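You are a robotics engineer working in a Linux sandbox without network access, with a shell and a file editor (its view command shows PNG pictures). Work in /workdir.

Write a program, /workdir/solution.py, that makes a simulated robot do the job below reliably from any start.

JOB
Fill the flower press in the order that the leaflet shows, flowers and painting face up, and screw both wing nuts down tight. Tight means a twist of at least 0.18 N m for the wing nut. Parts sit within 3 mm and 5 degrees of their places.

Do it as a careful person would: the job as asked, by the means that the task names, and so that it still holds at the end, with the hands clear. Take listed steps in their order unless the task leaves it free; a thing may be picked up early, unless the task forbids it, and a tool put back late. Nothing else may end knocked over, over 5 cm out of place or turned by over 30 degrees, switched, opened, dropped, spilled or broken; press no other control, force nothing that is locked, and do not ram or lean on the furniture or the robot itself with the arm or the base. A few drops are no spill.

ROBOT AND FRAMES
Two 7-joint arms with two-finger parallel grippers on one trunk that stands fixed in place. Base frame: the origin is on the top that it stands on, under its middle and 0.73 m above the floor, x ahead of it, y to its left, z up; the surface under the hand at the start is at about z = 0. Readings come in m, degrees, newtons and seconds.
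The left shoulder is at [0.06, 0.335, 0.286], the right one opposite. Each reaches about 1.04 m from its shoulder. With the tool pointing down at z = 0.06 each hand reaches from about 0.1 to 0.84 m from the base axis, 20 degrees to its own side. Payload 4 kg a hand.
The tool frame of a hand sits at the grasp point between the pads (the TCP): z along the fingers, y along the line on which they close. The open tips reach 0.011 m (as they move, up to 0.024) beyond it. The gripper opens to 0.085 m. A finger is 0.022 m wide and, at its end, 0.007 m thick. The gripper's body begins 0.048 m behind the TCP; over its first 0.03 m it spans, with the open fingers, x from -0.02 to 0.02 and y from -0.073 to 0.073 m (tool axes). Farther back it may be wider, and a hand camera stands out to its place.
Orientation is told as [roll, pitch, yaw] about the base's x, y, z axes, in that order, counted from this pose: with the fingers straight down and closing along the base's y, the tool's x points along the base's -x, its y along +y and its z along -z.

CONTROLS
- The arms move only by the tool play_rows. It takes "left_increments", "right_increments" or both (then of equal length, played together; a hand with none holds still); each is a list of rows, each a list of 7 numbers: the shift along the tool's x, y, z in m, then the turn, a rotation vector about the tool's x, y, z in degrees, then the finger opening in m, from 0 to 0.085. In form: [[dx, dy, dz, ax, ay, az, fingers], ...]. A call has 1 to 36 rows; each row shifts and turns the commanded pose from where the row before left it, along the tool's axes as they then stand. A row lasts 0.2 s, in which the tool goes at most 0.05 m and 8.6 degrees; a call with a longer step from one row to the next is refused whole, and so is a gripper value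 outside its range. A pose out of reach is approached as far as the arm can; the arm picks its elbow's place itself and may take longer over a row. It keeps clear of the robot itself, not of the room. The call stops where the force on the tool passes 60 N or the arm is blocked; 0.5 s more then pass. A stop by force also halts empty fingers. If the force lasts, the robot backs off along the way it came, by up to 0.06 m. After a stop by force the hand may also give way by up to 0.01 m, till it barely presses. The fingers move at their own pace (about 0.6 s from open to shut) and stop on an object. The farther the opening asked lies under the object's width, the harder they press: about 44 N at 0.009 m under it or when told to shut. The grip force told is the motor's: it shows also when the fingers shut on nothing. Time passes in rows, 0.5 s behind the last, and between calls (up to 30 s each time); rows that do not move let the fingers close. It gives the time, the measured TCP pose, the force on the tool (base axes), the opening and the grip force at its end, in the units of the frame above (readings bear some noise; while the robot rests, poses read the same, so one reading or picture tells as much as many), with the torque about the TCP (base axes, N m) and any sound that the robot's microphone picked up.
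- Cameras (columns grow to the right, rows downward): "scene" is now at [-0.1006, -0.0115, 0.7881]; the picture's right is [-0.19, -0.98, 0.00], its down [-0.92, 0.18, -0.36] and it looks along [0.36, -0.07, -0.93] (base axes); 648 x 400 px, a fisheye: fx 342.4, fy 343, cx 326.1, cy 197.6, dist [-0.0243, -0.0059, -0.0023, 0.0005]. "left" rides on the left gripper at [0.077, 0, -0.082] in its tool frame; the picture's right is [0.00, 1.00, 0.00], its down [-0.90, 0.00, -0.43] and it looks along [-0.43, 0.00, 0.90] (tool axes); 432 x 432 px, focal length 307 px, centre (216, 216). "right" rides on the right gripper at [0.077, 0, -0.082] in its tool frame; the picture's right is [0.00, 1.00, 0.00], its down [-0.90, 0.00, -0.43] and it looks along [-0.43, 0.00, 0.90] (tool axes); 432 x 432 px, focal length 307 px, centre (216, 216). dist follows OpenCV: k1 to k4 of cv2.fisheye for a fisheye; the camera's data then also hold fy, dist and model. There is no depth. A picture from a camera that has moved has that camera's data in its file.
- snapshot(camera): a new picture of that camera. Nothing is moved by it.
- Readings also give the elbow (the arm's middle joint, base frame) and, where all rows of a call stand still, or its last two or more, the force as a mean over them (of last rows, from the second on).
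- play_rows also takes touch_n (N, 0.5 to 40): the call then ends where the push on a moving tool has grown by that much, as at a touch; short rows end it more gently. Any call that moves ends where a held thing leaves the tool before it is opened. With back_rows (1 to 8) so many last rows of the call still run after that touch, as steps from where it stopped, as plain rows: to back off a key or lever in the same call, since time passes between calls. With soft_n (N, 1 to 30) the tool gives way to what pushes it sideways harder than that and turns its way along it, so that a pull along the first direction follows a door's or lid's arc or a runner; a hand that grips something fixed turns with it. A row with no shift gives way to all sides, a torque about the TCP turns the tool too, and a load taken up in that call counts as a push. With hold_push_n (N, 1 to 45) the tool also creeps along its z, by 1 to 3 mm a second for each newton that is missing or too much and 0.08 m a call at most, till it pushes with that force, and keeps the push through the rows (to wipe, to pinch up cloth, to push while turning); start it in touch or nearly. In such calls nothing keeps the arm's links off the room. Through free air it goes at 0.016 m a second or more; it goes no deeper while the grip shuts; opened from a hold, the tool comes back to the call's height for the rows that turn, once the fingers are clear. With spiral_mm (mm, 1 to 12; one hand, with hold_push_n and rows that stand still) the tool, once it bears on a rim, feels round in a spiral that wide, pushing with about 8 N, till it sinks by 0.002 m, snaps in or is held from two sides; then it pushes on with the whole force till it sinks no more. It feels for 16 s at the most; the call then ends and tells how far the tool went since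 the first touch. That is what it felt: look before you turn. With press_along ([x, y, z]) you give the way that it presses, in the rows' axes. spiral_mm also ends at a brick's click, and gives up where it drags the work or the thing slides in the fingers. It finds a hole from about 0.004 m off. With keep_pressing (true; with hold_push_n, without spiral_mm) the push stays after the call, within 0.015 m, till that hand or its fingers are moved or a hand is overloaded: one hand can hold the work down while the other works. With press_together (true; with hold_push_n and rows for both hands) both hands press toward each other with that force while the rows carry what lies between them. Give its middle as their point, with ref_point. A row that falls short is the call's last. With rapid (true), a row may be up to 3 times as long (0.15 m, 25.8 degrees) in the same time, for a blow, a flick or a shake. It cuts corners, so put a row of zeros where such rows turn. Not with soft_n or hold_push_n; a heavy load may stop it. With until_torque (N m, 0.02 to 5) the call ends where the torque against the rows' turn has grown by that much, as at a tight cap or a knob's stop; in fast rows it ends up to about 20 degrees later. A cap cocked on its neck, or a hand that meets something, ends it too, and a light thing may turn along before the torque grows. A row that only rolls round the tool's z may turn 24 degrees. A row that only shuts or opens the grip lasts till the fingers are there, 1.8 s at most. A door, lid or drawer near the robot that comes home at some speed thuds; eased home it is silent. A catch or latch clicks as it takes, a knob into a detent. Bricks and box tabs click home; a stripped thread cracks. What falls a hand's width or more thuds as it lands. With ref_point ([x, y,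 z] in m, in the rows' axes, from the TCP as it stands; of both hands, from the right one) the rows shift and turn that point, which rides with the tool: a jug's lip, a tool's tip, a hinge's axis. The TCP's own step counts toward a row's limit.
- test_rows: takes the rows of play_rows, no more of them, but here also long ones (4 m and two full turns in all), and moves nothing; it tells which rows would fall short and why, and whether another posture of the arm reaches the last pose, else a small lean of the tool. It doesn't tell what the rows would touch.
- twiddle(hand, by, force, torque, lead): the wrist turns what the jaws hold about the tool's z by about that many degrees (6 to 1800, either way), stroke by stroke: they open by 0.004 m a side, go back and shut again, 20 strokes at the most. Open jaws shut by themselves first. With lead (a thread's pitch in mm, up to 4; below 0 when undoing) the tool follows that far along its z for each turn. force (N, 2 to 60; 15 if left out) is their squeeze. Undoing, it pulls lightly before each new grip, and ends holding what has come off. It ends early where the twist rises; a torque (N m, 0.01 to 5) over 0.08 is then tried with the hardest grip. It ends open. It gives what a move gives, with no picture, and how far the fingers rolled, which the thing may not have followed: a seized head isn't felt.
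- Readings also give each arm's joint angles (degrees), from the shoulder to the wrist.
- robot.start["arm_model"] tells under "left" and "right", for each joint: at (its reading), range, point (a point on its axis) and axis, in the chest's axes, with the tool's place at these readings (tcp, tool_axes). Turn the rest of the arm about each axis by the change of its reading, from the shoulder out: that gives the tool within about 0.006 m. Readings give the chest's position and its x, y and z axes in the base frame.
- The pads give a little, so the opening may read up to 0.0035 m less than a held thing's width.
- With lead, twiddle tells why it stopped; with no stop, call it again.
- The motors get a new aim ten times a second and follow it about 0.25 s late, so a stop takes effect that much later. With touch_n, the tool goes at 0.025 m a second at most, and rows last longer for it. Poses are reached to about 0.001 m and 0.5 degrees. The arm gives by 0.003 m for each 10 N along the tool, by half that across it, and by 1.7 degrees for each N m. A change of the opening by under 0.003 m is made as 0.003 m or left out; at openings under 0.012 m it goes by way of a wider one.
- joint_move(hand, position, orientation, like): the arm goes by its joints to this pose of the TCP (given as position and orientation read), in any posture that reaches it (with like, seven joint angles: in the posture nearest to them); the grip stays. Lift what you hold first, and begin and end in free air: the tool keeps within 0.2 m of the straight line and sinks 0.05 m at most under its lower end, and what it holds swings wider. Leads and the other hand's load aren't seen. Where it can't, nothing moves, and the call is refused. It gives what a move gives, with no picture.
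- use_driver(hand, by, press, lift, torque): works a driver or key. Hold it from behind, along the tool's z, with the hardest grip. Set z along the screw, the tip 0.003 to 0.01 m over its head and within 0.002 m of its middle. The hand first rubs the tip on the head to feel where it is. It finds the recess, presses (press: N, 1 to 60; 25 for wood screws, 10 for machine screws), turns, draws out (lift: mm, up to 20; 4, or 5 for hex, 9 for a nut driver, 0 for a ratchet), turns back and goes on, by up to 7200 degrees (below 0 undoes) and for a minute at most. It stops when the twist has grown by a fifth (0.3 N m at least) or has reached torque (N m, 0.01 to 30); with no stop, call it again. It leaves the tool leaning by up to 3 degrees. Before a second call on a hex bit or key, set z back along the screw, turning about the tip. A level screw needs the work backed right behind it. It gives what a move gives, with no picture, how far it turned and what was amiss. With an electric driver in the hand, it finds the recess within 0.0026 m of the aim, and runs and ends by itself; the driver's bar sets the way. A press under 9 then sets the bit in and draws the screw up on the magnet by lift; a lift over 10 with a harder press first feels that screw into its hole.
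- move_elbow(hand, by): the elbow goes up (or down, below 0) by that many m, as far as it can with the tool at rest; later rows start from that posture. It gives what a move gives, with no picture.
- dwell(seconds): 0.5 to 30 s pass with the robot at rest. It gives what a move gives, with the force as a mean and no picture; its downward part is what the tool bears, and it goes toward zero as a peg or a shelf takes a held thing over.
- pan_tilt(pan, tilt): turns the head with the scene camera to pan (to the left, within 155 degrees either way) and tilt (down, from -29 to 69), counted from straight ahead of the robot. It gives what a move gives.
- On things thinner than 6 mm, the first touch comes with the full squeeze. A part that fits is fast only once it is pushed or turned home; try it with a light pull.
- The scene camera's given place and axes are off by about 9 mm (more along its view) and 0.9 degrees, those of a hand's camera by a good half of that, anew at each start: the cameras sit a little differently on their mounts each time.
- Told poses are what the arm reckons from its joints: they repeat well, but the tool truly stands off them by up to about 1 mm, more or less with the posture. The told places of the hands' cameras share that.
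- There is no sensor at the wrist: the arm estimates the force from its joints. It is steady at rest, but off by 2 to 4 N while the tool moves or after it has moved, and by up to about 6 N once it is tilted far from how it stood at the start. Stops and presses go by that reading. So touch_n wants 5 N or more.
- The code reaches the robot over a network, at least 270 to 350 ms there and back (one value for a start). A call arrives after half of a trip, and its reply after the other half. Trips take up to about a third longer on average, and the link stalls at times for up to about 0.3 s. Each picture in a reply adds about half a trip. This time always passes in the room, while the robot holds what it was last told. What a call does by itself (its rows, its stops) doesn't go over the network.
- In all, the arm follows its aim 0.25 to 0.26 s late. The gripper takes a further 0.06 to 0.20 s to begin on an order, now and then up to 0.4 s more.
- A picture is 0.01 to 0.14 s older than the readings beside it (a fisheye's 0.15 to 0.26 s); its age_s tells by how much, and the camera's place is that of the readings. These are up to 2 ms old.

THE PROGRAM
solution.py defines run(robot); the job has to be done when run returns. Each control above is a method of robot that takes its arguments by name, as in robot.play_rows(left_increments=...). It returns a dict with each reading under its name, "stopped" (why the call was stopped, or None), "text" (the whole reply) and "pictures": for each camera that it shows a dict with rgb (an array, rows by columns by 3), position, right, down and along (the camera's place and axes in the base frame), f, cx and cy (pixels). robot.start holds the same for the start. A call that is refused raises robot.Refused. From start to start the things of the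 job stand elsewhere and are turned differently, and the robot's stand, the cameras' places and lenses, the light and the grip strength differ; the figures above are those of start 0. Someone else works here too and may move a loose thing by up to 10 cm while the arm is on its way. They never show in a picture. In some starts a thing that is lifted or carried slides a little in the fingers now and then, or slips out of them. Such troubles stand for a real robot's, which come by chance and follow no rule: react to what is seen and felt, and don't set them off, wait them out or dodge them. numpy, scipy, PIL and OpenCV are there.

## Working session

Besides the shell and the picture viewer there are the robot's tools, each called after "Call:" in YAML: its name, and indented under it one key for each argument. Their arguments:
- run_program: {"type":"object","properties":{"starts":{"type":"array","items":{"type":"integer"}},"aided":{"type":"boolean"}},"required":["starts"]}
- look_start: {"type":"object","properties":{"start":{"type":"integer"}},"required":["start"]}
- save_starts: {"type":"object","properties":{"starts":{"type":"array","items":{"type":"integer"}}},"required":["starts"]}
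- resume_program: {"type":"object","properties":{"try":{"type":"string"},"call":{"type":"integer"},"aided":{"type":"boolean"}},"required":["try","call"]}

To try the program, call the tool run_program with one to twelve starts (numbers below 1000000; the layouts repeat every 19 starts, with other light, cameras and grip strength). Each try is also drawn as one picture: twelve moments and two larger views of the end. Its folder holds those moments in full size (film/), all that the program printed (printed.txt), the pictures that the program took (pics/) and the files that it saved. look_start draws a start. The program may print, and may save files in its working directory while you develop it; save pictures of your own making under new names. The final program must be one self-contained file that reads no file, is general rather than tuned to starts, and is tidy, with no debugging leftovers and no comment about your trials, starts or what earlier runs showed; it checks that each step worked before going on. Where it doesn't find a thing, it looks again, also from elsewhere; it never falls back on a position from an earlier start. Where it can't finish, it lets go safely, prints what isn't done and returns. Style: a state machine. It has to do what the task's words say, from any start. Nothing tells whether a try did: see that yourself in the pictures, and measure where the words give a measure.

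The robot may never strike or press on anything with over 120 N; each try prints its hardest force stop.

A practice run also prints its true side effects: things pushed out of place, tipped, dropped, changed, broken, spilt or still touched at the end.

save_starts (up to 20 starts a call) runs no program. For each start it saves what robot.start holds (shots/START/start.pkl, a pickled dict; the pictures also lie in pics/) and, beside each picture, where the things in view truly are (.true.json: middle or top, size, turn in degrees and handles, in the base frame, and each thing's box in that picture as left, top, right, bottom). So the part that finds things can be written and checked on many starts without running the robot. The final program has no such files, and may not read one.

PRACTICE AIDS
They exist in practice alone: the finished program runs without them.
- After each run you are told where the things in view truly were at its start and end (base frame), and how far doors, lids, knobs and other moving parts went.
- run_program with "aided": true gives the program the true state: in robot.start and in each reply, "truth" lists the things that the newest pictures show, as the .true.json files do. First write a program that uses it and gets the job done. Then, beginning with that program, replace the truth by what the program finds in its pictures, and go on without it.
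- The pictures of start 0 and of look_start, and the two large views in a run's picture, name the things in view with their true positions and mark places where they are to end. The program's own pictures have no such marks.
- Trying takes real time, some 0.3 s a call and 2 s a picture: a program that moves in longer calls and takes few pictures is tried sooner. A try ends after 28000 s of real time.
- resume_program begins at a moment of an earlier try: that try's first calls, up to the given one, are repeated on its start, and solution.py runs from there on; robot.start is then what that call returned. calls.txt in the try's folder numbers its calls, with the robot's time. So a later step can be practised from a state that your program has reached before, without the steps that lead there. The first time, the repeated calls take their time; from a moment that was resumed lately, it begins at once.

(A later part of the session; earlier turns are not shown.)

View /workdir/v/s0.png

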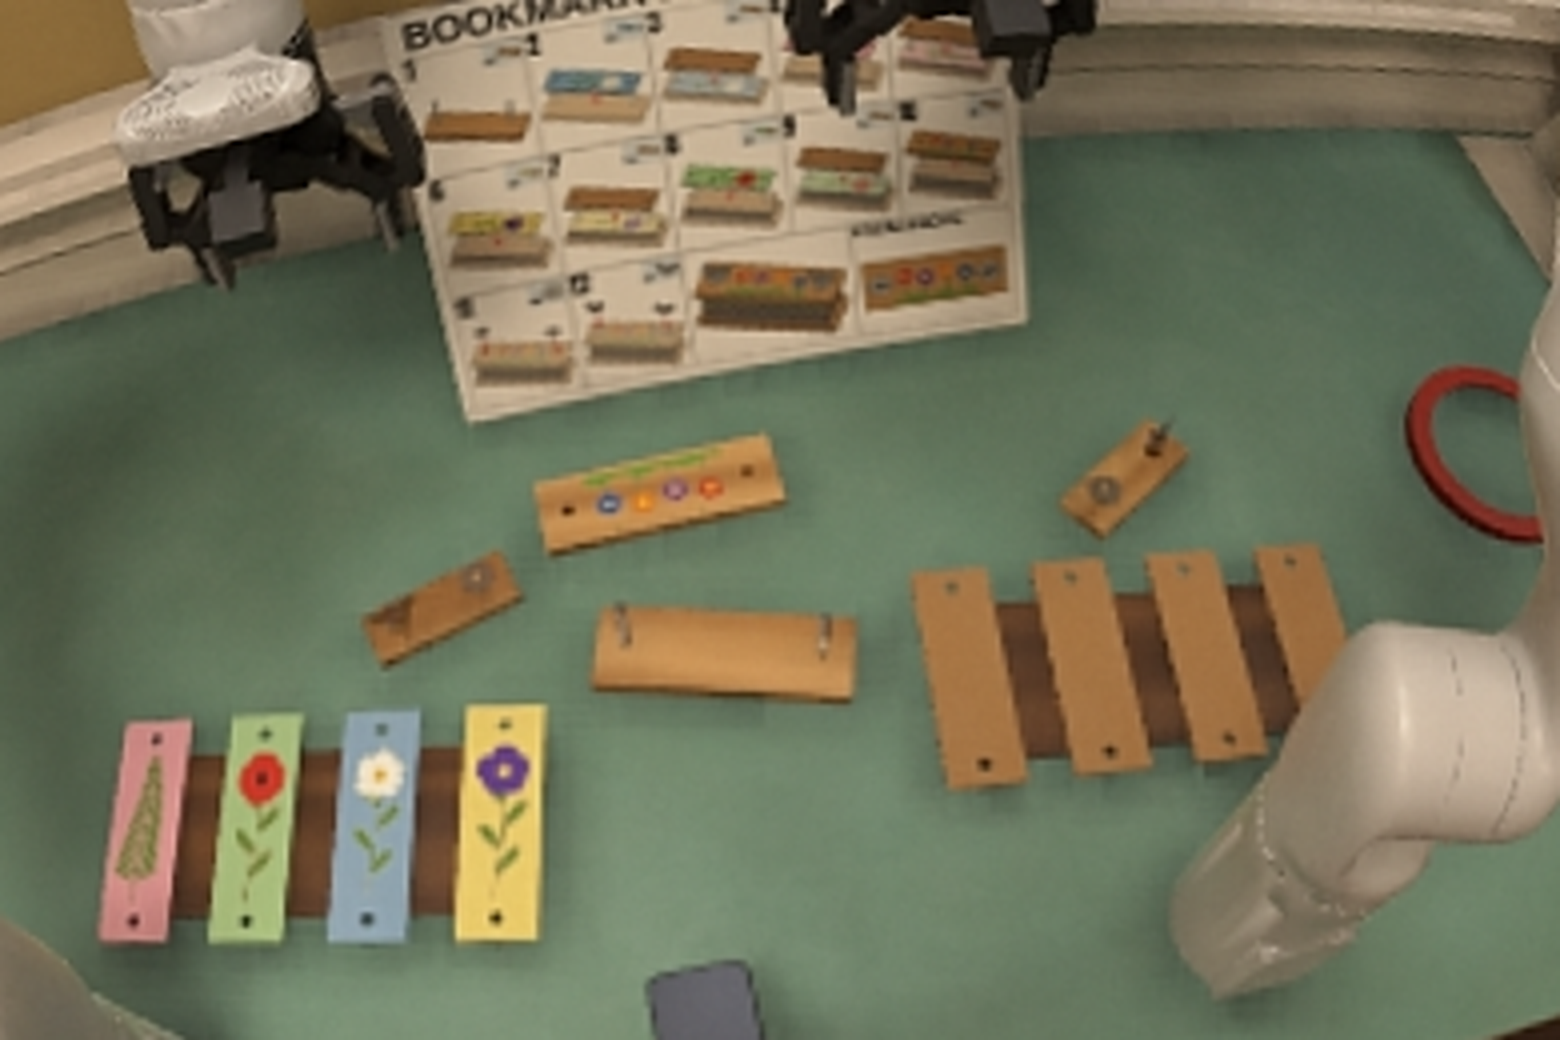

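View /workdir/v/r0.png

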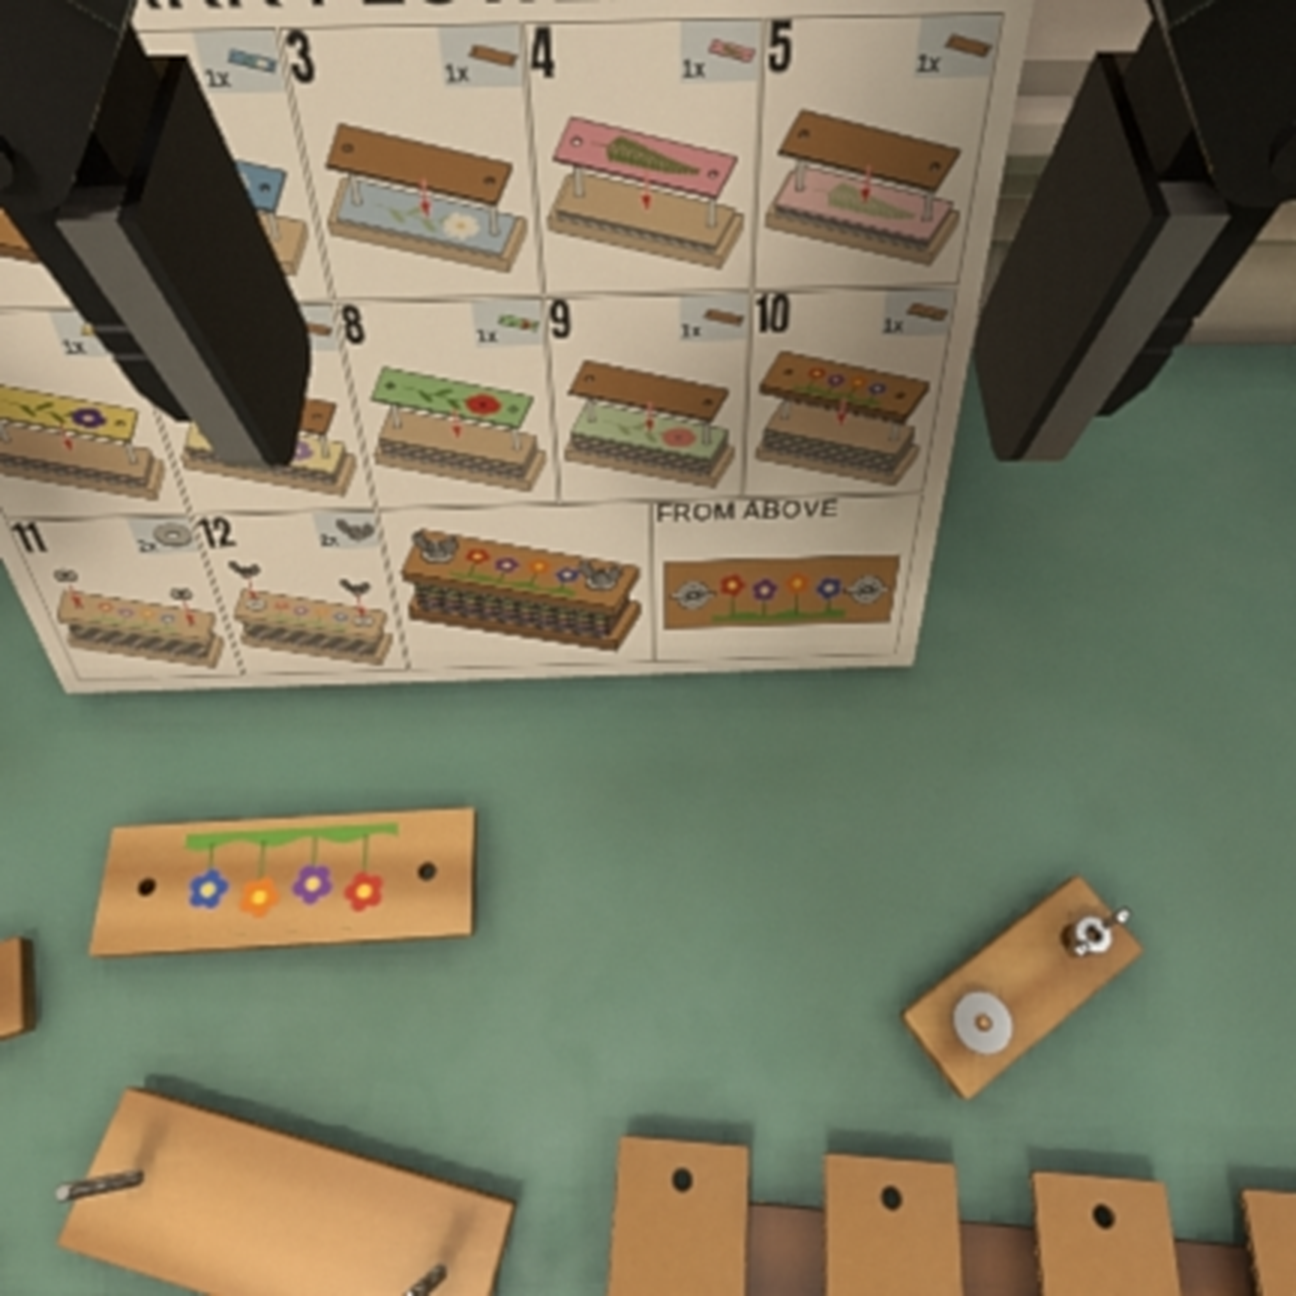

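View /workdir/v/sc0.png

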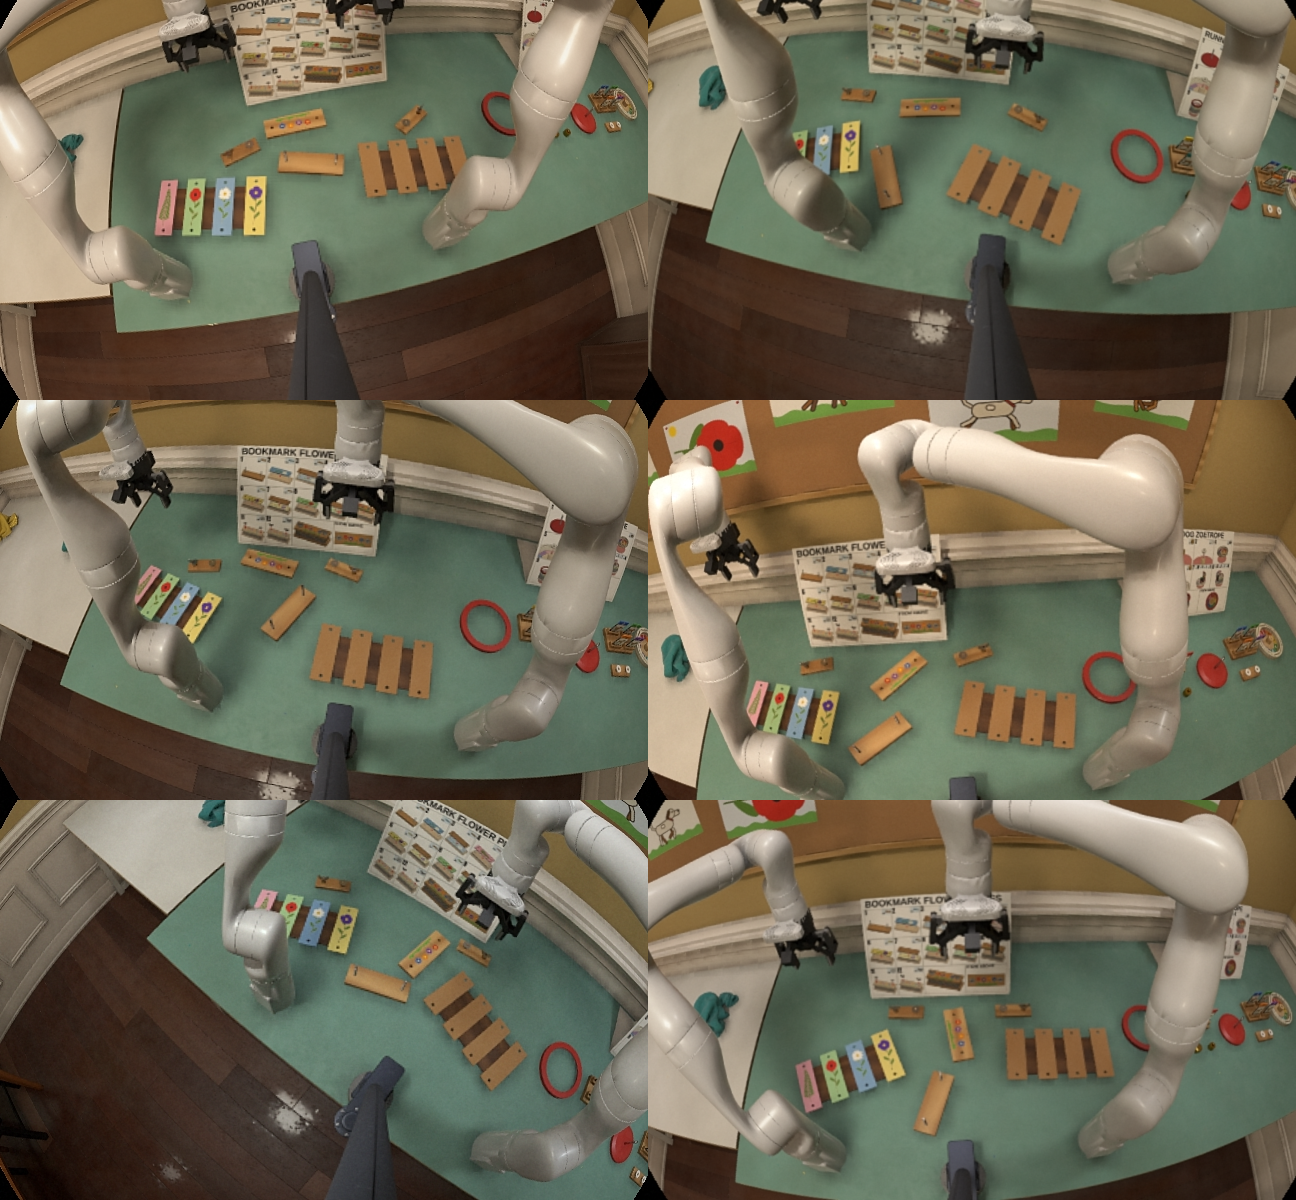

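View /workdir/v/sc1.png

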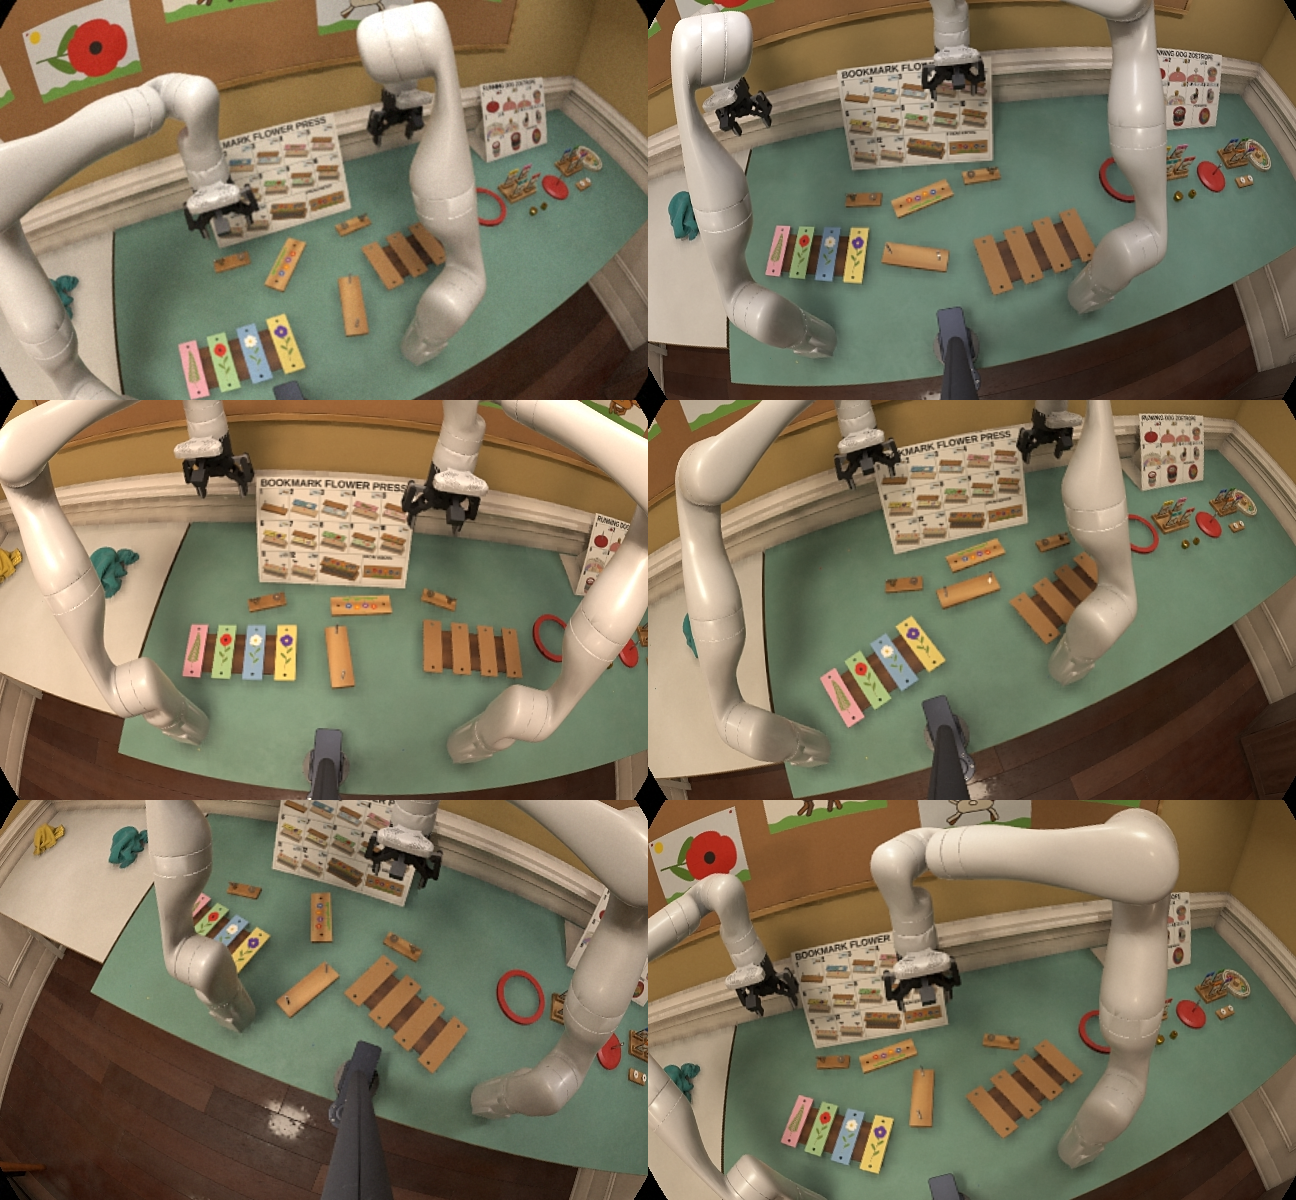

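View /workdir/v/sc2.png

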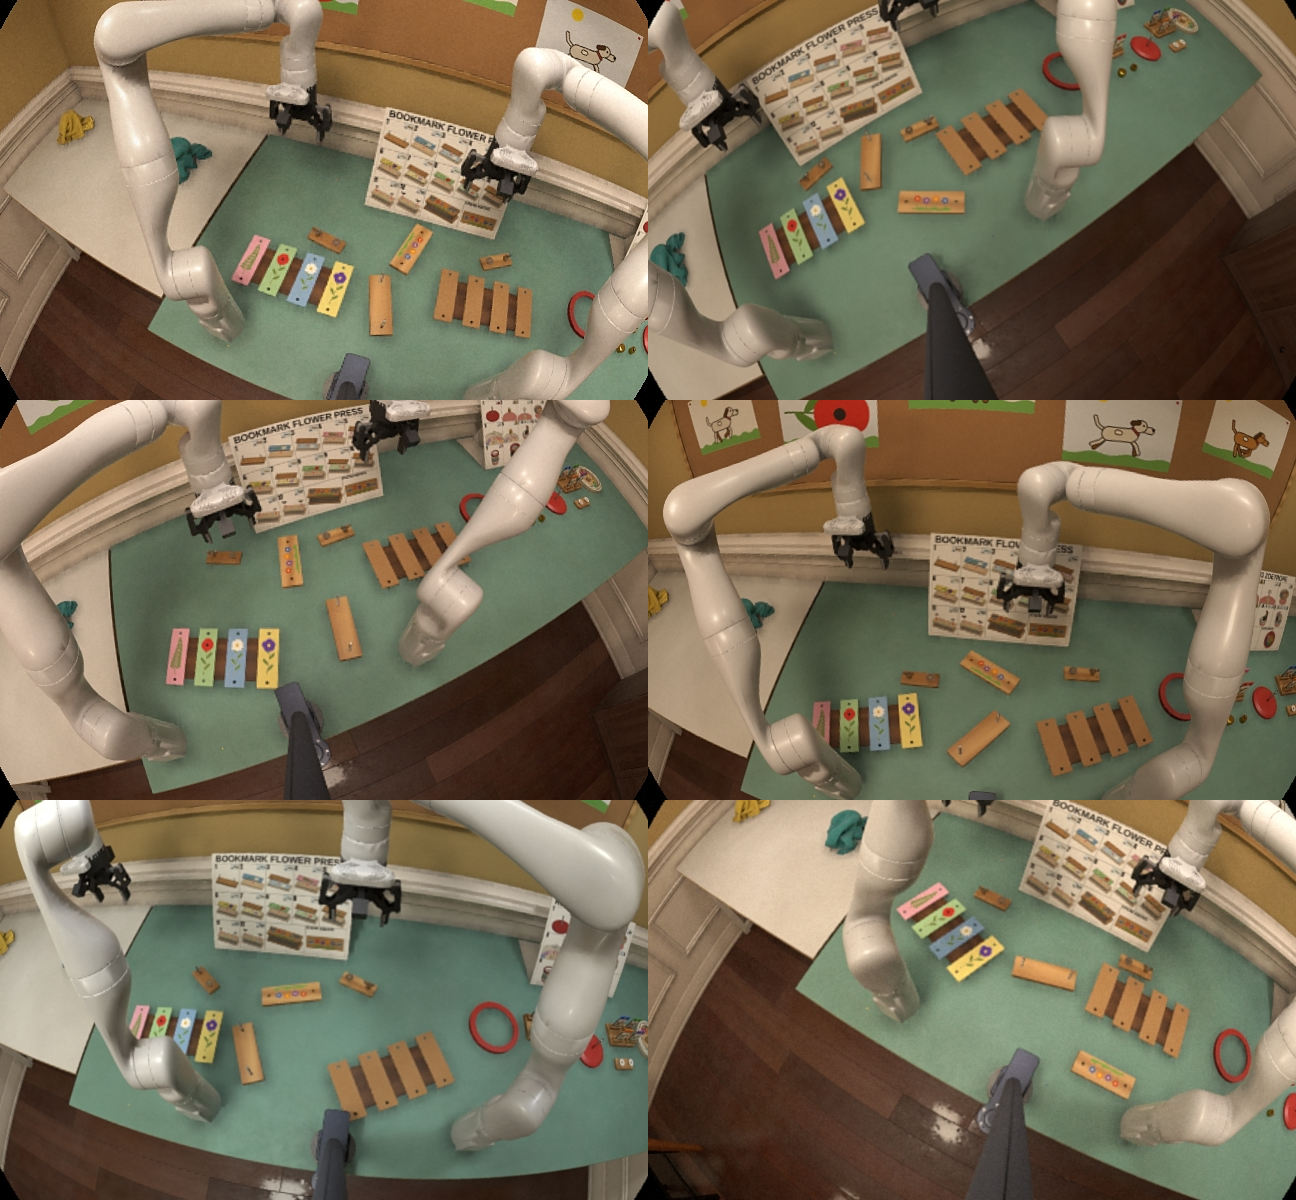

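```bash
cd /workdir; cat > tt.py <<'E'
import json,pickle,numpy as np
def truth(s):
    out=[]
    for c in ['scene','right','left']:
        for t in json.load(open(f'shots/{s}/pics/000_{c}.true.json'))['things']:
            if not any(o['name']==t['name'] and np.allclose(o['centre'],t['centre'],atol=.002) for o in out): out.append(t)
    return out
if __name__=='__main__':
  for s in range(19):
    T=truth(s); d=pickle.load(open(f'shots/{s}/start.pkl','rb'))
    print('---',s,d['left_position'],d['left_orientation'],d['right_position'],d['right_orientation'],d['head pan, tilt'], d['chest position'])
    for nm in sorted(set(t['name'] for t in T)):
        print('  ',nm,[ (t['centre'][:2],t['yaw']) for t in T if t['name']==nm])
E
python3 tt.py
```

```text
--- 0 [0.4391, 0.1362, 0.2863] [0.0, 0.0, 0.1] [0.4187, -0.1917, 0.3463] [0.1, 0.0, 0.0] [-10.9, 68.8] [0.0, -0.0002, 0.2859]
   corrugated pad [([0.246, -0.199], -5.0), ([0.239, -0.279], -5.0), ([0.232, -0.358], -5.0), ([0.225, -0.438], -5.0)]
   daisy blotter [([0.222, 0.18], -10.0)]
   fern blotter [([0.249, 0.337], -10.0)]
   flower press base [([0.294, -0.053], 75.0)]
   leaflet [([0.62, -0.113], -88.0)]
   painted top board [([0.425, -0.031], 93.0)]
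   pansy blotter [([0.208, 0.101], -10.0)]
   peg block [([0.368, 0.125], -73.0)]
   poppy blotter [([0.235, 0.258], -10.0)]
   steel washer [([0.377, 0.096], 107.0), ([0.362, -0.328], 124.0)]
   wing nut [([0.359, 0.153], 107.0), ([0.395, -0.378], 124.0)]
--- 1 [0.43, 0.471, 0.3465] [0.0, 0.0, 0.0] [0.3759, 0.0214, 0.2597] [0.0, -0.1, 0.2] [7.3, 68.8] [-0.0001, -0.0001, 0.2858]
   corrugated pad [([0.241, 0.071], -18.0), ([0.216, -0.005], -18.0), ([0.192, -0.081], -18.0), ([0.168, -0.157], -18.0)]
   daisy blotter [([0.259, 0.472], 15.0)]
   drying rest [([0.204, -0.043], -108.0)]
   fern blotter [([0.219, 0.627], 15.0)]
   flower press base [([0.209, 0.277], -157.0)]
   painted top board [([0.425, 0.205], 98.0)]
   pansy blotter [([0.279, 0.395], 15.0)]
   peg block [([0.428, -0.06], -113.0)]
   poppy blotter [([0.239, 0.55], 15.0)]
   steel washer [([0.451, 0.398], 88.0), ([0.44, -0.032], 67.0)]
   wing nut [([0.454, 0.458], 88.0), ([0.417, -0.088], 67.0)]
--- 2 [0.4017, 0.5157, 0.2934] [0.0, -0.1, 0.0] [0.3746, 0.0321, 0.3302] [0.0, 0.0, 0.0] [9.3, 59.7] [-0.0, -0.0002, 0.2858]
   corrugated pad [([0.217, 0.055], -2.0), ([0.214, -0.025], -2.0), ([0.212, -0.105], -2.0), ([0.209, -0.185], -2.0)]
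   daisy blotter [([0.274, 0.482], -15.0)]
   drying rest [([0.285, 0.52], -105.0)]
   fern blotter [([0.316, 0.636], -15.0)]
   flower press base [([0.313, 0.17], -27.0)]
   painted top board [([0.464, 0.263], 81.0)]
   pansy blotter [([0.254, 0.404], -15.0)]
   peg block [([0.425, 0.46], -81.0)]
   poppy blotter [([0.295, 0.559], -15.0)]
   steel washer [([0.429, 0.43], 99.0), ([0.483, 0.075], 74.0)]
   wing nut [([0.42, 0.489], 99.0), ([0.466, 0.017], 74.0)]
--- 3 [0.4885, 0.5171, 0.3263] [-0.1, 0.0, 0.1] [0.3717, 0.0562, 0.3149] [0.1, 0.0, 0.1] [-5.4, 48.5] [-0.0002, 0.0001, 0.2858]
   corrugated pad [([0.268, -0.032], -15.0), ([0.247, -0.11], -15.0), ([0.226, -0.187], -15.0), ([0.206, -0.264], -15.0)]
   daisy blotter [([0.266, 0.425], -7.0)]
   fern blotter [([0.284, 0.584], -7.0)]
   flower press base [([0.2, 0.195], 128.0)]
   painted top board [([0.382, 0.15], -47.0)]
   pansy blotter [([0.256, 0.345], -7.0)]
   peg block [([0.431, -0.056], -74.0), ([0.418, 0.4], -80.0)]
   poppy blotter [([0.275, 0.504], -7.0)]
   steel washer [([0.424, 0.371], 100.0), ([0.422, -0.027], 106.0)]
   wing nut [([0.413, 0.43], 100.0), ([0.439, -0.084], 106.0)]
--- 4 [0.4475, 0.605, 0.2598] [0.0, 0.0, 0.1] [0.376, 0.0169, 0.2598] [0.1, 0.0, 0.0] [39.2, 68.8] [0.0, -0.0001, 0.2858]
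   corrugated pad [([0.332, -0.018], -18.0), ([0.308, -0.094], -18.0), ([0.283, -0.17], -18.0), ([0.258, -0.246], -18.0)]
   daisy blotter [([0.279, 0.384], 23.0)]
   drying rest [([0.295, -0.132], -108.0)]
   fern blotter [([0.217, 0.531], 23.0)]
   flower press base [([0.238, 0.146], 109.0)]
   painted top board [([0.394, 0.094], 170.0)]
   pansy blotter [([0.31, 0.31], 23.0)]
   peg block [([0.493, -0.02], -83.0)]
   poppy blotter [([0.248, 0.458], 23.0)]
   steel washer [([0.438, 0.406], 116.0), ([0.489, 0.01], 97.0)]
   wing nut [([0.411, 0.46], 116.0), ([0.497, -0.049], 97.0)]
--- 5 [0.4396, 0.3206, 0.2799] [0.0, -0.1, 0.1] [0.3738, -0.0411, 0.3451] [0.0, 0.0, 0.0] [-4.3, 53.9] [-0.0001, -0.0001, 0.2858]
   corrugated pad [([0.315, -0.158], -5.0), ([0.308, -0.238], -5.0), ([0.302, -0.318], -5.0), ([0.295, -0.397], -5.0)]
   daisy blotter [([0.302, 0.257], 22.0)]
   drying rest [([0.288, 0.294], -68.0)]
   fern blotter [([0.243, 0.406], 22.0)]
   flower press base [([0.196, 0.06], 161.0)]
   painted top board [([0.393, -0.009], -172.0)]
   pansy blotter [([0.332, 0.183], 22.0)]
   peg block [([0.474, 0.138], -93.0)]
   poppy blotter [([0.273, 0.332], 22.0)]
   steel washer [([0.472, 0.108], 87.0), ([0.46, -0.141], 88.0)]
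   wing nut [([0.476, 0.168], 87.0), ([0.457, -0.201], 88.0)]
--- 6 [0.3762, 0.0066, 0.2677] [0.0, 0.0, 0.0] [0.4895, -0.4416, 0.2861] [0.1, -0.2, 0.0] [-21.2, 47.6] [-0.0, 0.0, 0.2859]
   corrugated pad [([0.303, -0.345], 4.0), ([0.309, -0.425], 4.0), ([0.314, -0.505], 4.0), ([0.32, -0.584], 4.0)]
   daisy blotter [([0.19, 0.049], 0.0)]
   fern blotter [([0.189, 0.209], 0.0)]
   flower press base [([0.228, -0.224], -15.0)]
   painted top board [([0.412, -0.105], 139.0)]
   pansy blotter [([0.19, -0.031], 0.0)]
   peg block [([0.47, 0.039], -91.0), ([0.466, -0.333], -85.0)]
   poppy blotter [([0.189, 0.129], 0.0)]
   steel washer [([0.47, 0.009], 89.0), ([0.464, -0.303], 95.0)]
   wing nut [([0.471, 0.069], 89.0), ([0.469, -0.363], 95.0)]
--- 7 [0.5166, 0.4187, 0.2847] [0.1, 0.0, 0.0] [0.5352, -0.092, 0.2489] [0.0, -0.1, 0.0] [-11.2, 58.2] [0.0002, 0.0001, 0.2859]
   corrugated pad [([0.183, -0.121], 8.0), ([0.193, -0.2], 8.0), ([0.204, -0.28], 8.0), ([0.214, -0.359], 8.0)]
   daisy blotter [([0.281, 0.291], -11.0)]
   fern blotter [([0.31, 0.448], -11.0)]
   flower press base [([0.238, 0.062], -108.0)]
   leaflet [([0.617, 0.005], -96.0)]
   painted top board [([0.406, 0.024], -75.0)]
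   pansy blotter [([0.266, 0.212], -11.0)]
   peg block [([0.449, -0.149], -90.0), ([0.432, 0.189], -99.0)]
   poppy blotter [([0.296, 0.37], -11.0)]
   steel washer [([0.449, -0.119], 90.0)]
   wing nut [([0.437, 0.218], 81.0), ([0.449, -0.179], 90.0)]
--- 8 [0.4773, 0.2595, 0.3492] [0.1, 0.0, 0.0] [0.4238, -0.18, 0.341] [0.2, -0.1, 0.0] [4.0, 56.8] [-0.0, 0.0003, 0.2858]
   corrugated pad [([0.32, -0.254], -3.0), ([0.316, -0.334], -3.0), ([0.311, -0.414], -3.0), ([0.306, -0.494], -3.0)]
   daisy blotter [([0.27, 0.2], 5.0)]
   fern blotter [([0.256, 0.359], 5.0)]
   flower press base [([0.279, -0.013], 10.0)]
   painted top board [([0.435, -0.064], 97.0)]
   pansy blotter [([0.277, 0.12], 5.0)]
   peg block [([0.426, 0.194], -71.0), ([0.472, -0.291], -108.0)]
   poppy blotter [([0.263, 0.28], 5.0)]
   steel washer [([0.435, 0.166], 109.0), ([0.481, -0.262], 72.0)]
   wing nut [([0.416, 0.223], 109.0), ([0.463, -0.319], 72.0)]
--- 9 [0.5438, -0.0081, 0.293] [0.0, 0.0, 0.2] [0.5109, -0.435, 0.2692] [-0.1, -0.1, 0.2] [-20.4, 61.5] [0.0001, -0.0001, 0.2857]
   corrugated pad [([0.204, -0.305], 16.0), ([0.226, -0.382], 16.0), ([0.247, -0.459], 16.0), ([0.269, -0.536], 16.0)]
   daisy blotter [([0.212, 0.068], 18.0)]
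   fern blotter [([0.163, 0.22], 18.0)]
   flower press base [([0.343, -0.173], 91.0)]
   leaflet [([0.619, -0.226], -93.0)]
   painted top board [([0.447, -0.232], 95.0)]
   pansy blotter [([0.237, -0.008], 18.0)]
   peg block [([0.416, -0.469], -88.0)]
   poppy blotter [([0.187, 0.144], 18.0)]
   steel washer [([0.414, -0.041], 76.0), ([0.415, -0.439], 92.0)]
   wing nut [([0.429, 0.017], 76.0), ([0.417, -0.499], 92.0)]
--- 10 [0.4674, 0.5261, 0.3427] [-0.1, 0.0, 0.0] [0.373, 0.0502, 0.2773] [0.0, 0.0, 0.0] [19.8, 68.8] [-0.0, -0.0001, 0.2859]
   corrugated pad [([0.252, 0.044], -24.0), ([0.219, -0.029], -24.0), ([0.186, -0.102], -24.0), ([0.154, -0.175], -24.0)]
   daisy blotter [([0.239, 0.457], -15.0)]
   drying rest [([0.203, -0.065], -114.0)]
   fern blotter [([0.281, 0.611], -15.0)]
   flower press base [([0.178, 0.185], 152.0)]
   painted top board [([0.393, 0.232], 22.0)]
   pansy blotter [([0.218, 0.38], -15.0)]
   peg block [([0.38, -0.007], -103.0)]
   poppy blotter [([0.26, 0.534], -15.0)]
   steel washer [([0.412, 0.457], 92.0), ([0.387, 0.022], 77.0)]
   wing nut [([0.41, 0.517], 92.0), ([0.373, -0.036], 77.0)]
--- 11 [0.4639, 0.2829, 0.2939] [0.0, 0.0, 0.0] [0.3718, -0.0588, 0.3037] [-0.1, -0.1, 0.0] [-16.7, 48.0] [0.0001, 0.0001, 0.2858]
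   corrugated pad [([0.222, -0.162], 21.0), ([0.251, -0.236], 21.0), ([0.279, -0.311], 21.0), ([0.308, -0.386], 21.0)]
   daisy blotter [([0.244, 0.208], -25.0)]
   fern blotter [([0.312, 0.352], -25.0)]
   flower press base [([0.312, -0.003], -15.0)]
   leaflet [([0.638, 0.078], -93.0)]
   painted top board [([0.467, 0.067], -81.0)]
   pansy blotter [([0.209, 0.135], -25.0)]
   peg block [([0.486, 0.234], -101.0)]
   poppy blotter [([0.278, 0.28], -25.0)]
   steel washer [([0.48, 0.205], 79.0), ([0.437, -0.231], 65.0)]
   wing nut [([0.491, 0.264], 79.0), ([0.411, -0.286], 65.0)]
--- 12 [0.4683, 0.2766, 0.2937] [0.0, -0.2, 0.0] [0.4287, -0.1668, 0.3045] [0.0, 0.0, 0.0] [19.3, 51.4] [-0.0001, 0.0001, 0.2856]
   corrugated pad [([0.315, -0.179], 1.0), ([0.317, -0.259], 1.0), ([0.318, -0.339], 1.0), ([0.32, -0.419], 1.0)]
   daisy blotter [([0.245, 0.186], 0.0)]
   fern blotter [([0.244, 0.346], 0.0)]
   flower press base [([0.241, -0.015], 17.0)]
   leaflet [([0.638, -0.096], -89.0)]
   painted top board [([0.434, -0.058], 163.0)]
   pansy blotter [([0.245, 0.106], 0.0)]
   peg block [([0.379, 0.178], -100.0)]
   poppy blotter [([0.244, 0.266], 0.0)]
   steel washer [([0.374, 0.148], 80.0), ([0.454, -0.292], 116.0)]
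   wing nut [([0.385, 0.207], 80.0), ([0.48, -0.346], 116.0)]
--- 13 [0.4167, 0.1947, 0.331] [-0.1, 0.0, 0.3] [0.4841, -0.2476, 0.3117] [0.0, -0.1, 0.0] [-31.8, 68.8] [0.0, -0.0, 0.2859]
   corrugated pad [([0.29, -0.226], 1.0), ([0.291, -0.306], 1.0), ([0.293, -0.386], 1.0), ([0.294, -0.466], 1.0)]
   daisy blotter [([0.317, 0.178], 0.0)]
   fern blotter [([0.316, 0.338], 0.0)]
   flower press base [([0.395, -0.015], 155.0)]
   painted top board [([0.205, -0.095], -123.0)]
   pansy blotter [([0.318, 0.098], 0.0)]
   peg block [([0.411, -0.176], -95.0), ([0.457, 0.14], -77.0)]
   poppy blotter [([0.316, 0.258], 0.0)]
   steel washer [([0.463, 0.111], 103.0), ([0.414, -0.146], 85.0)]
   wing nut [([0.45, 0.17], 103.0), ([0.408, -0.205], 85.0)]
--- 14 [0.3758, -0.0038, 0.2609] [0.1, 0.1, 0.1] [0.4026, -0.3664, 0.326] [0.0, -0.1, 0.0] [-22.5, 63.1] [0.0001, -0.0001, 0.2858]
   corrugated pad [([0.307, -0.349], -4.0), ([0.301, -0.428], -4.0), ([0.295, -0.508], -4.0), ([0.289, -0.588], -4.0)]
   daisy blotter [([0.203, 0.093], -22.0)]
   drying rest [([0.217, 0.13], -112.0)]
   fern blotter [([0.262, 0.241], -22.0)]
   flower press base [([0.177, -0.181], 170.0)]
   painted top board [([0.417, -0.126], -14.0)]
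   pansy blotter [([0.173, 0.019], -22.0)]
   peg block [([0.505, 0.047], -116.0)]
   poppy blotter [([0.232, 0.167], -22.0)]
   steel washer [([0.492, 0.02], 64.0), ([0.446, -0.248], 91.0)]
   wing nut [([0.518, 0.074], 64.0), ([0.447, -0.308], 91.0)]
--- 15 [0.5106, 0.3175, 0.2975] [0.0, 0.1, -0.1] [0.4548, -0.0681, 0.2449] [0.0, -0.1, 0.0] [5.8, 45.8] [0.0003, -0.0, 0.2857]
   corrugated pad [([0.215, -0.165], 17.0), ([0.238, -0.241], 17.0), ([0.262, -0.318], 17.0), ([0.285, -0.394], 17.0)]
   daisy blotter [([0.234, 0.273], 16.0)]
   fern blotter [([0.191, 0.427], 16.0)]
   flower press base [([0.23, 0.019], 139.0)]
   leaflet [([0.633, -0.014], -91.0)]
   painted top board [([0.427, 0.006], -121.0)]
   pansy blotter [([0.255, 0.196], 16.0)]
   peg block [([0.436, -0.254], -92.0), ([0.383, 0.193], -89.0)]
   poppy blotter [([0.212, 0.35], 16.0)]
   steel washer [([0.384, 0.163], 91.0), ([0.437, -0.224], 88.0)]
   wing nut [([0.383, 0.223], 91.0)]
--- 16 [0.4163, 0.5945, 0.3514] [0.0, 0.0, 0.0] [0.3764, 0.0014, 0.3504] [0.0, 0.0, 0.0] [6.9, 58.2] [-0.0, 0.0, 0.2858]
   corrugated pad [([0.145, -0.016], 25.0), ([0.179, -0.089], 25.0), ([0.213, -0.161], 25.0), ([0.247, -0.234], 25.0)]
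   daisy blotter [([0.234, 0.438], 3.0)]
   fern blotter [([0.224, 0.597], 3.0)]
   flower press base [([0.211, 0.244], -157.0)]
   painted top board [([0.401, 0.162], 104.0)]
   pansy blotter [([0.238, 0.358], 3.0)]
   peg block [([0.456, -0.02], -112.0), ([0.418, 0.428], -128.0)]
   poppy blotter [([0.229, 0.518], 3.0)]
   steel washer [([0.4, 0.405], 52.0), ([0.467, 0.007], 68.0)]
   wing nut [([0.437, 0.452], 52.0), ([0.445, -0.048], 68.0)]
--- 17 [0.4698, 0.375, 0.291] [0.0, 0.0, 0.0] [0.4478, -0.106, 0.2731] [0.0, 0.0, 0.0] [28.6, 68.8] [0.0001, -0.0001, 0.2859]
   corrugated pad [([0.332, -0.105], 0.0), ([0.333, -0.185], 0.0), ([0.333, -0.265], 0.0), ([0.334, -0.345], 0.0)]
   daisy blotter [([0.281, 0.296], -22.0)]
   fern blotter [([0.342, 0.444], -22.0)]
   flower press base [([0.301, 0.05], -76.0)]
   leaflet [([0.615, 0.017], -90.0)]
   painted top board [([0.133, -0.194], 90.0)]
   pansy blotter [([0.25, 0.222], -22.0)]
   peg block [([0.451, -0.173], -86.0)]
   poppy blotter [([0.311, 0.37], -22.0)]
   steel washer [([0.446, 0.247], 87.0), ([0.449, -0.143], 94.0)]
   wing nut [([0.449, 0.307], 87.0), ([0.454, -0.203], 94.0)]
--- 18 [0.3972, 0.4848, 0.3065] [0.0, 0.0, -0.1] [0.3727, 0.0541, 0.2915] [0.0, 0.0, 0.0] [34.9, 68.8] [0.0, -0.0, 0.2859]
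   corrugated pad [([0.155, 0.117], 11.0), ([0.17, 0.039], 11.0), ([0.186, -0.04], 11.0), ([0.201, -0.118], 11.0)]
   daisy blotter [([0.261, 0.546], 13.0)]
   fern blotter [([0.223, 0.701], 13.0)]
   flower press base [([0.264, 0.305], -131.0)]
   painted top board [([0.399, 0.308], 84.0)]
   pansy blotter [([0.279, 0.468], 13.0)]
   peg block [([0.333, -0.032], -109.0), ([0.419, 0.466], -75.0)]
   poppy blotter [([0.242, 0.624], 13.0)]
   steel washer [([0.427, 0.437], 105.0), ([0.343, -0.004], 71.0)]
   wing nut [([0.411, 0.495], 105.0), ([0.323, -0.061], 71.0)]
```

```bash
cd /workdir; cat > lf.py <<'E'
import pickle,numpy as np,cv2
from tt import truth
def proj(cam,P):
    P=np.asarray(P,float)-cam['position']
    x,y,z=P@cam['right'],P@cam['down'],P@cam['along']
    if cam.get('model')=='fisheye':
        r=np.hypot(x,y)+1e-12; th=np.arctan2(r,z); k=cam['dist']
        td=th*(1+k[0]*th**2+k[1]*th**4+k[2]*th**6+k[3]*th**8)
        return np.stack([cam['cx']+cam['f']*td*x/r,cam['cy']+cam['fy']*td*y/r],-1)
    return np.stack([cam['cx']+cam['f']*x/z,cam['cy']+cam['f']*y/z],-1)
if __name__=='__main__':
  ims=[]
  for s in range(19):
    d=pickle.load(open(f'shots/{s}/start.pkl','rb'))
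    L=[t for t in truth(s) if t['name']=='leaflet'][0]
    a=np.radians(L['yaw']); u=np.array([np.cos(a),np.sin(a),0]); n=np.array([-u[1],u[0],0])
    if u[1]>0: u=-u;n=-n
    c=np.array(L['centre']); 
    print(s,L)
    b=c-n*0.0965; b[2]=0
    t=c+n*0.04; t[2]=.265
    U,V=np.meshgrid(np.linspace(-.22,.22,380),np.linspace(1.05,-0.05,280))
    P=b+U[...,None]*u+V[...,None]*(t-b)
    uv=proj(d['pictures']['scene'],P).astype(np.float32)
    ims.append(cv2.remap(d['pictures']['scene']['rgb'],uv[...,0],uv[...,1],cv2.INTER_CUBIC))
  ims.append(ims[0]*0)
  cv2.imwrite('v/lf.png',np.vstack([np.hstack(ims[i*4:i*4+4]) for i in range(5)])[...,::-1])
E
python3 lf.py
```

```text
0 {'name': 'leaflet', 'centre': [0.62, -0.113, 0.133], 'size': [0.42, 0.193, 0.265], 'yaw': -88.0, 'tilt': 0, 'foot_top_z': [0.0, 0.265], 'box': [214, -11, 389, 109]}Traceback (most recent call last):
  File "/workdir/lf.py", line 15, in <module>
    L=[t for t in truth(s) if t['name']=='leaflet'][0]
      ~~~~~~~~~~~~~~~~~~~~~~~~~~~~~~~~~~~~~~~~~~~~~^^^
IndexError: list index out of range
```

View /workdir/v/lf.png

```text
The path /workdir/v/lf.png does not exist. Please provide a valid path.
```

```bash
cd /workdir; cat > lf2.py <<'E'
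import pickle,numpy as np,cv2
from tt import truth
from lf import proj
ims=[]
for s in range(19):
    d=pickle.load(open(f'shots/{s}/start.pkl','rb'))
    T=truth(s)
    y0=np.mean([t['centre'][1] for t in T if 'blotter' in t['name']])/2+np.mean([t['centre'][1] for t in T if 'pad' in t['name']])/2
    b=np.array([.535,y0,0]);t=np.array([.68,y0,.265]);u=np.array([0,-1.,0])
    U,V=np.meshgrid(np.linspace(-.3,.3,400),np.linspace(1.1,-0.1,250))
    P=b+U[...,None]*u+V[...,None]*(t-b)
    uv=proj(d['pictures']['scene'],P).astype(np.float32)
    ims.append(cv2.remap(d['pictures']['scene']['rgb'],uv[...,0],uv[...,1],cv2.INTER_CUBIC))
ims.append(ims[0]*0)
cv2.imwrite('v/lf.png',np.vstack([np.hstack(ims[i*4:i*4+4]) for i in range(5)])[...,::-1])
E
python3 lf2.py
```

```text
(no output)
```

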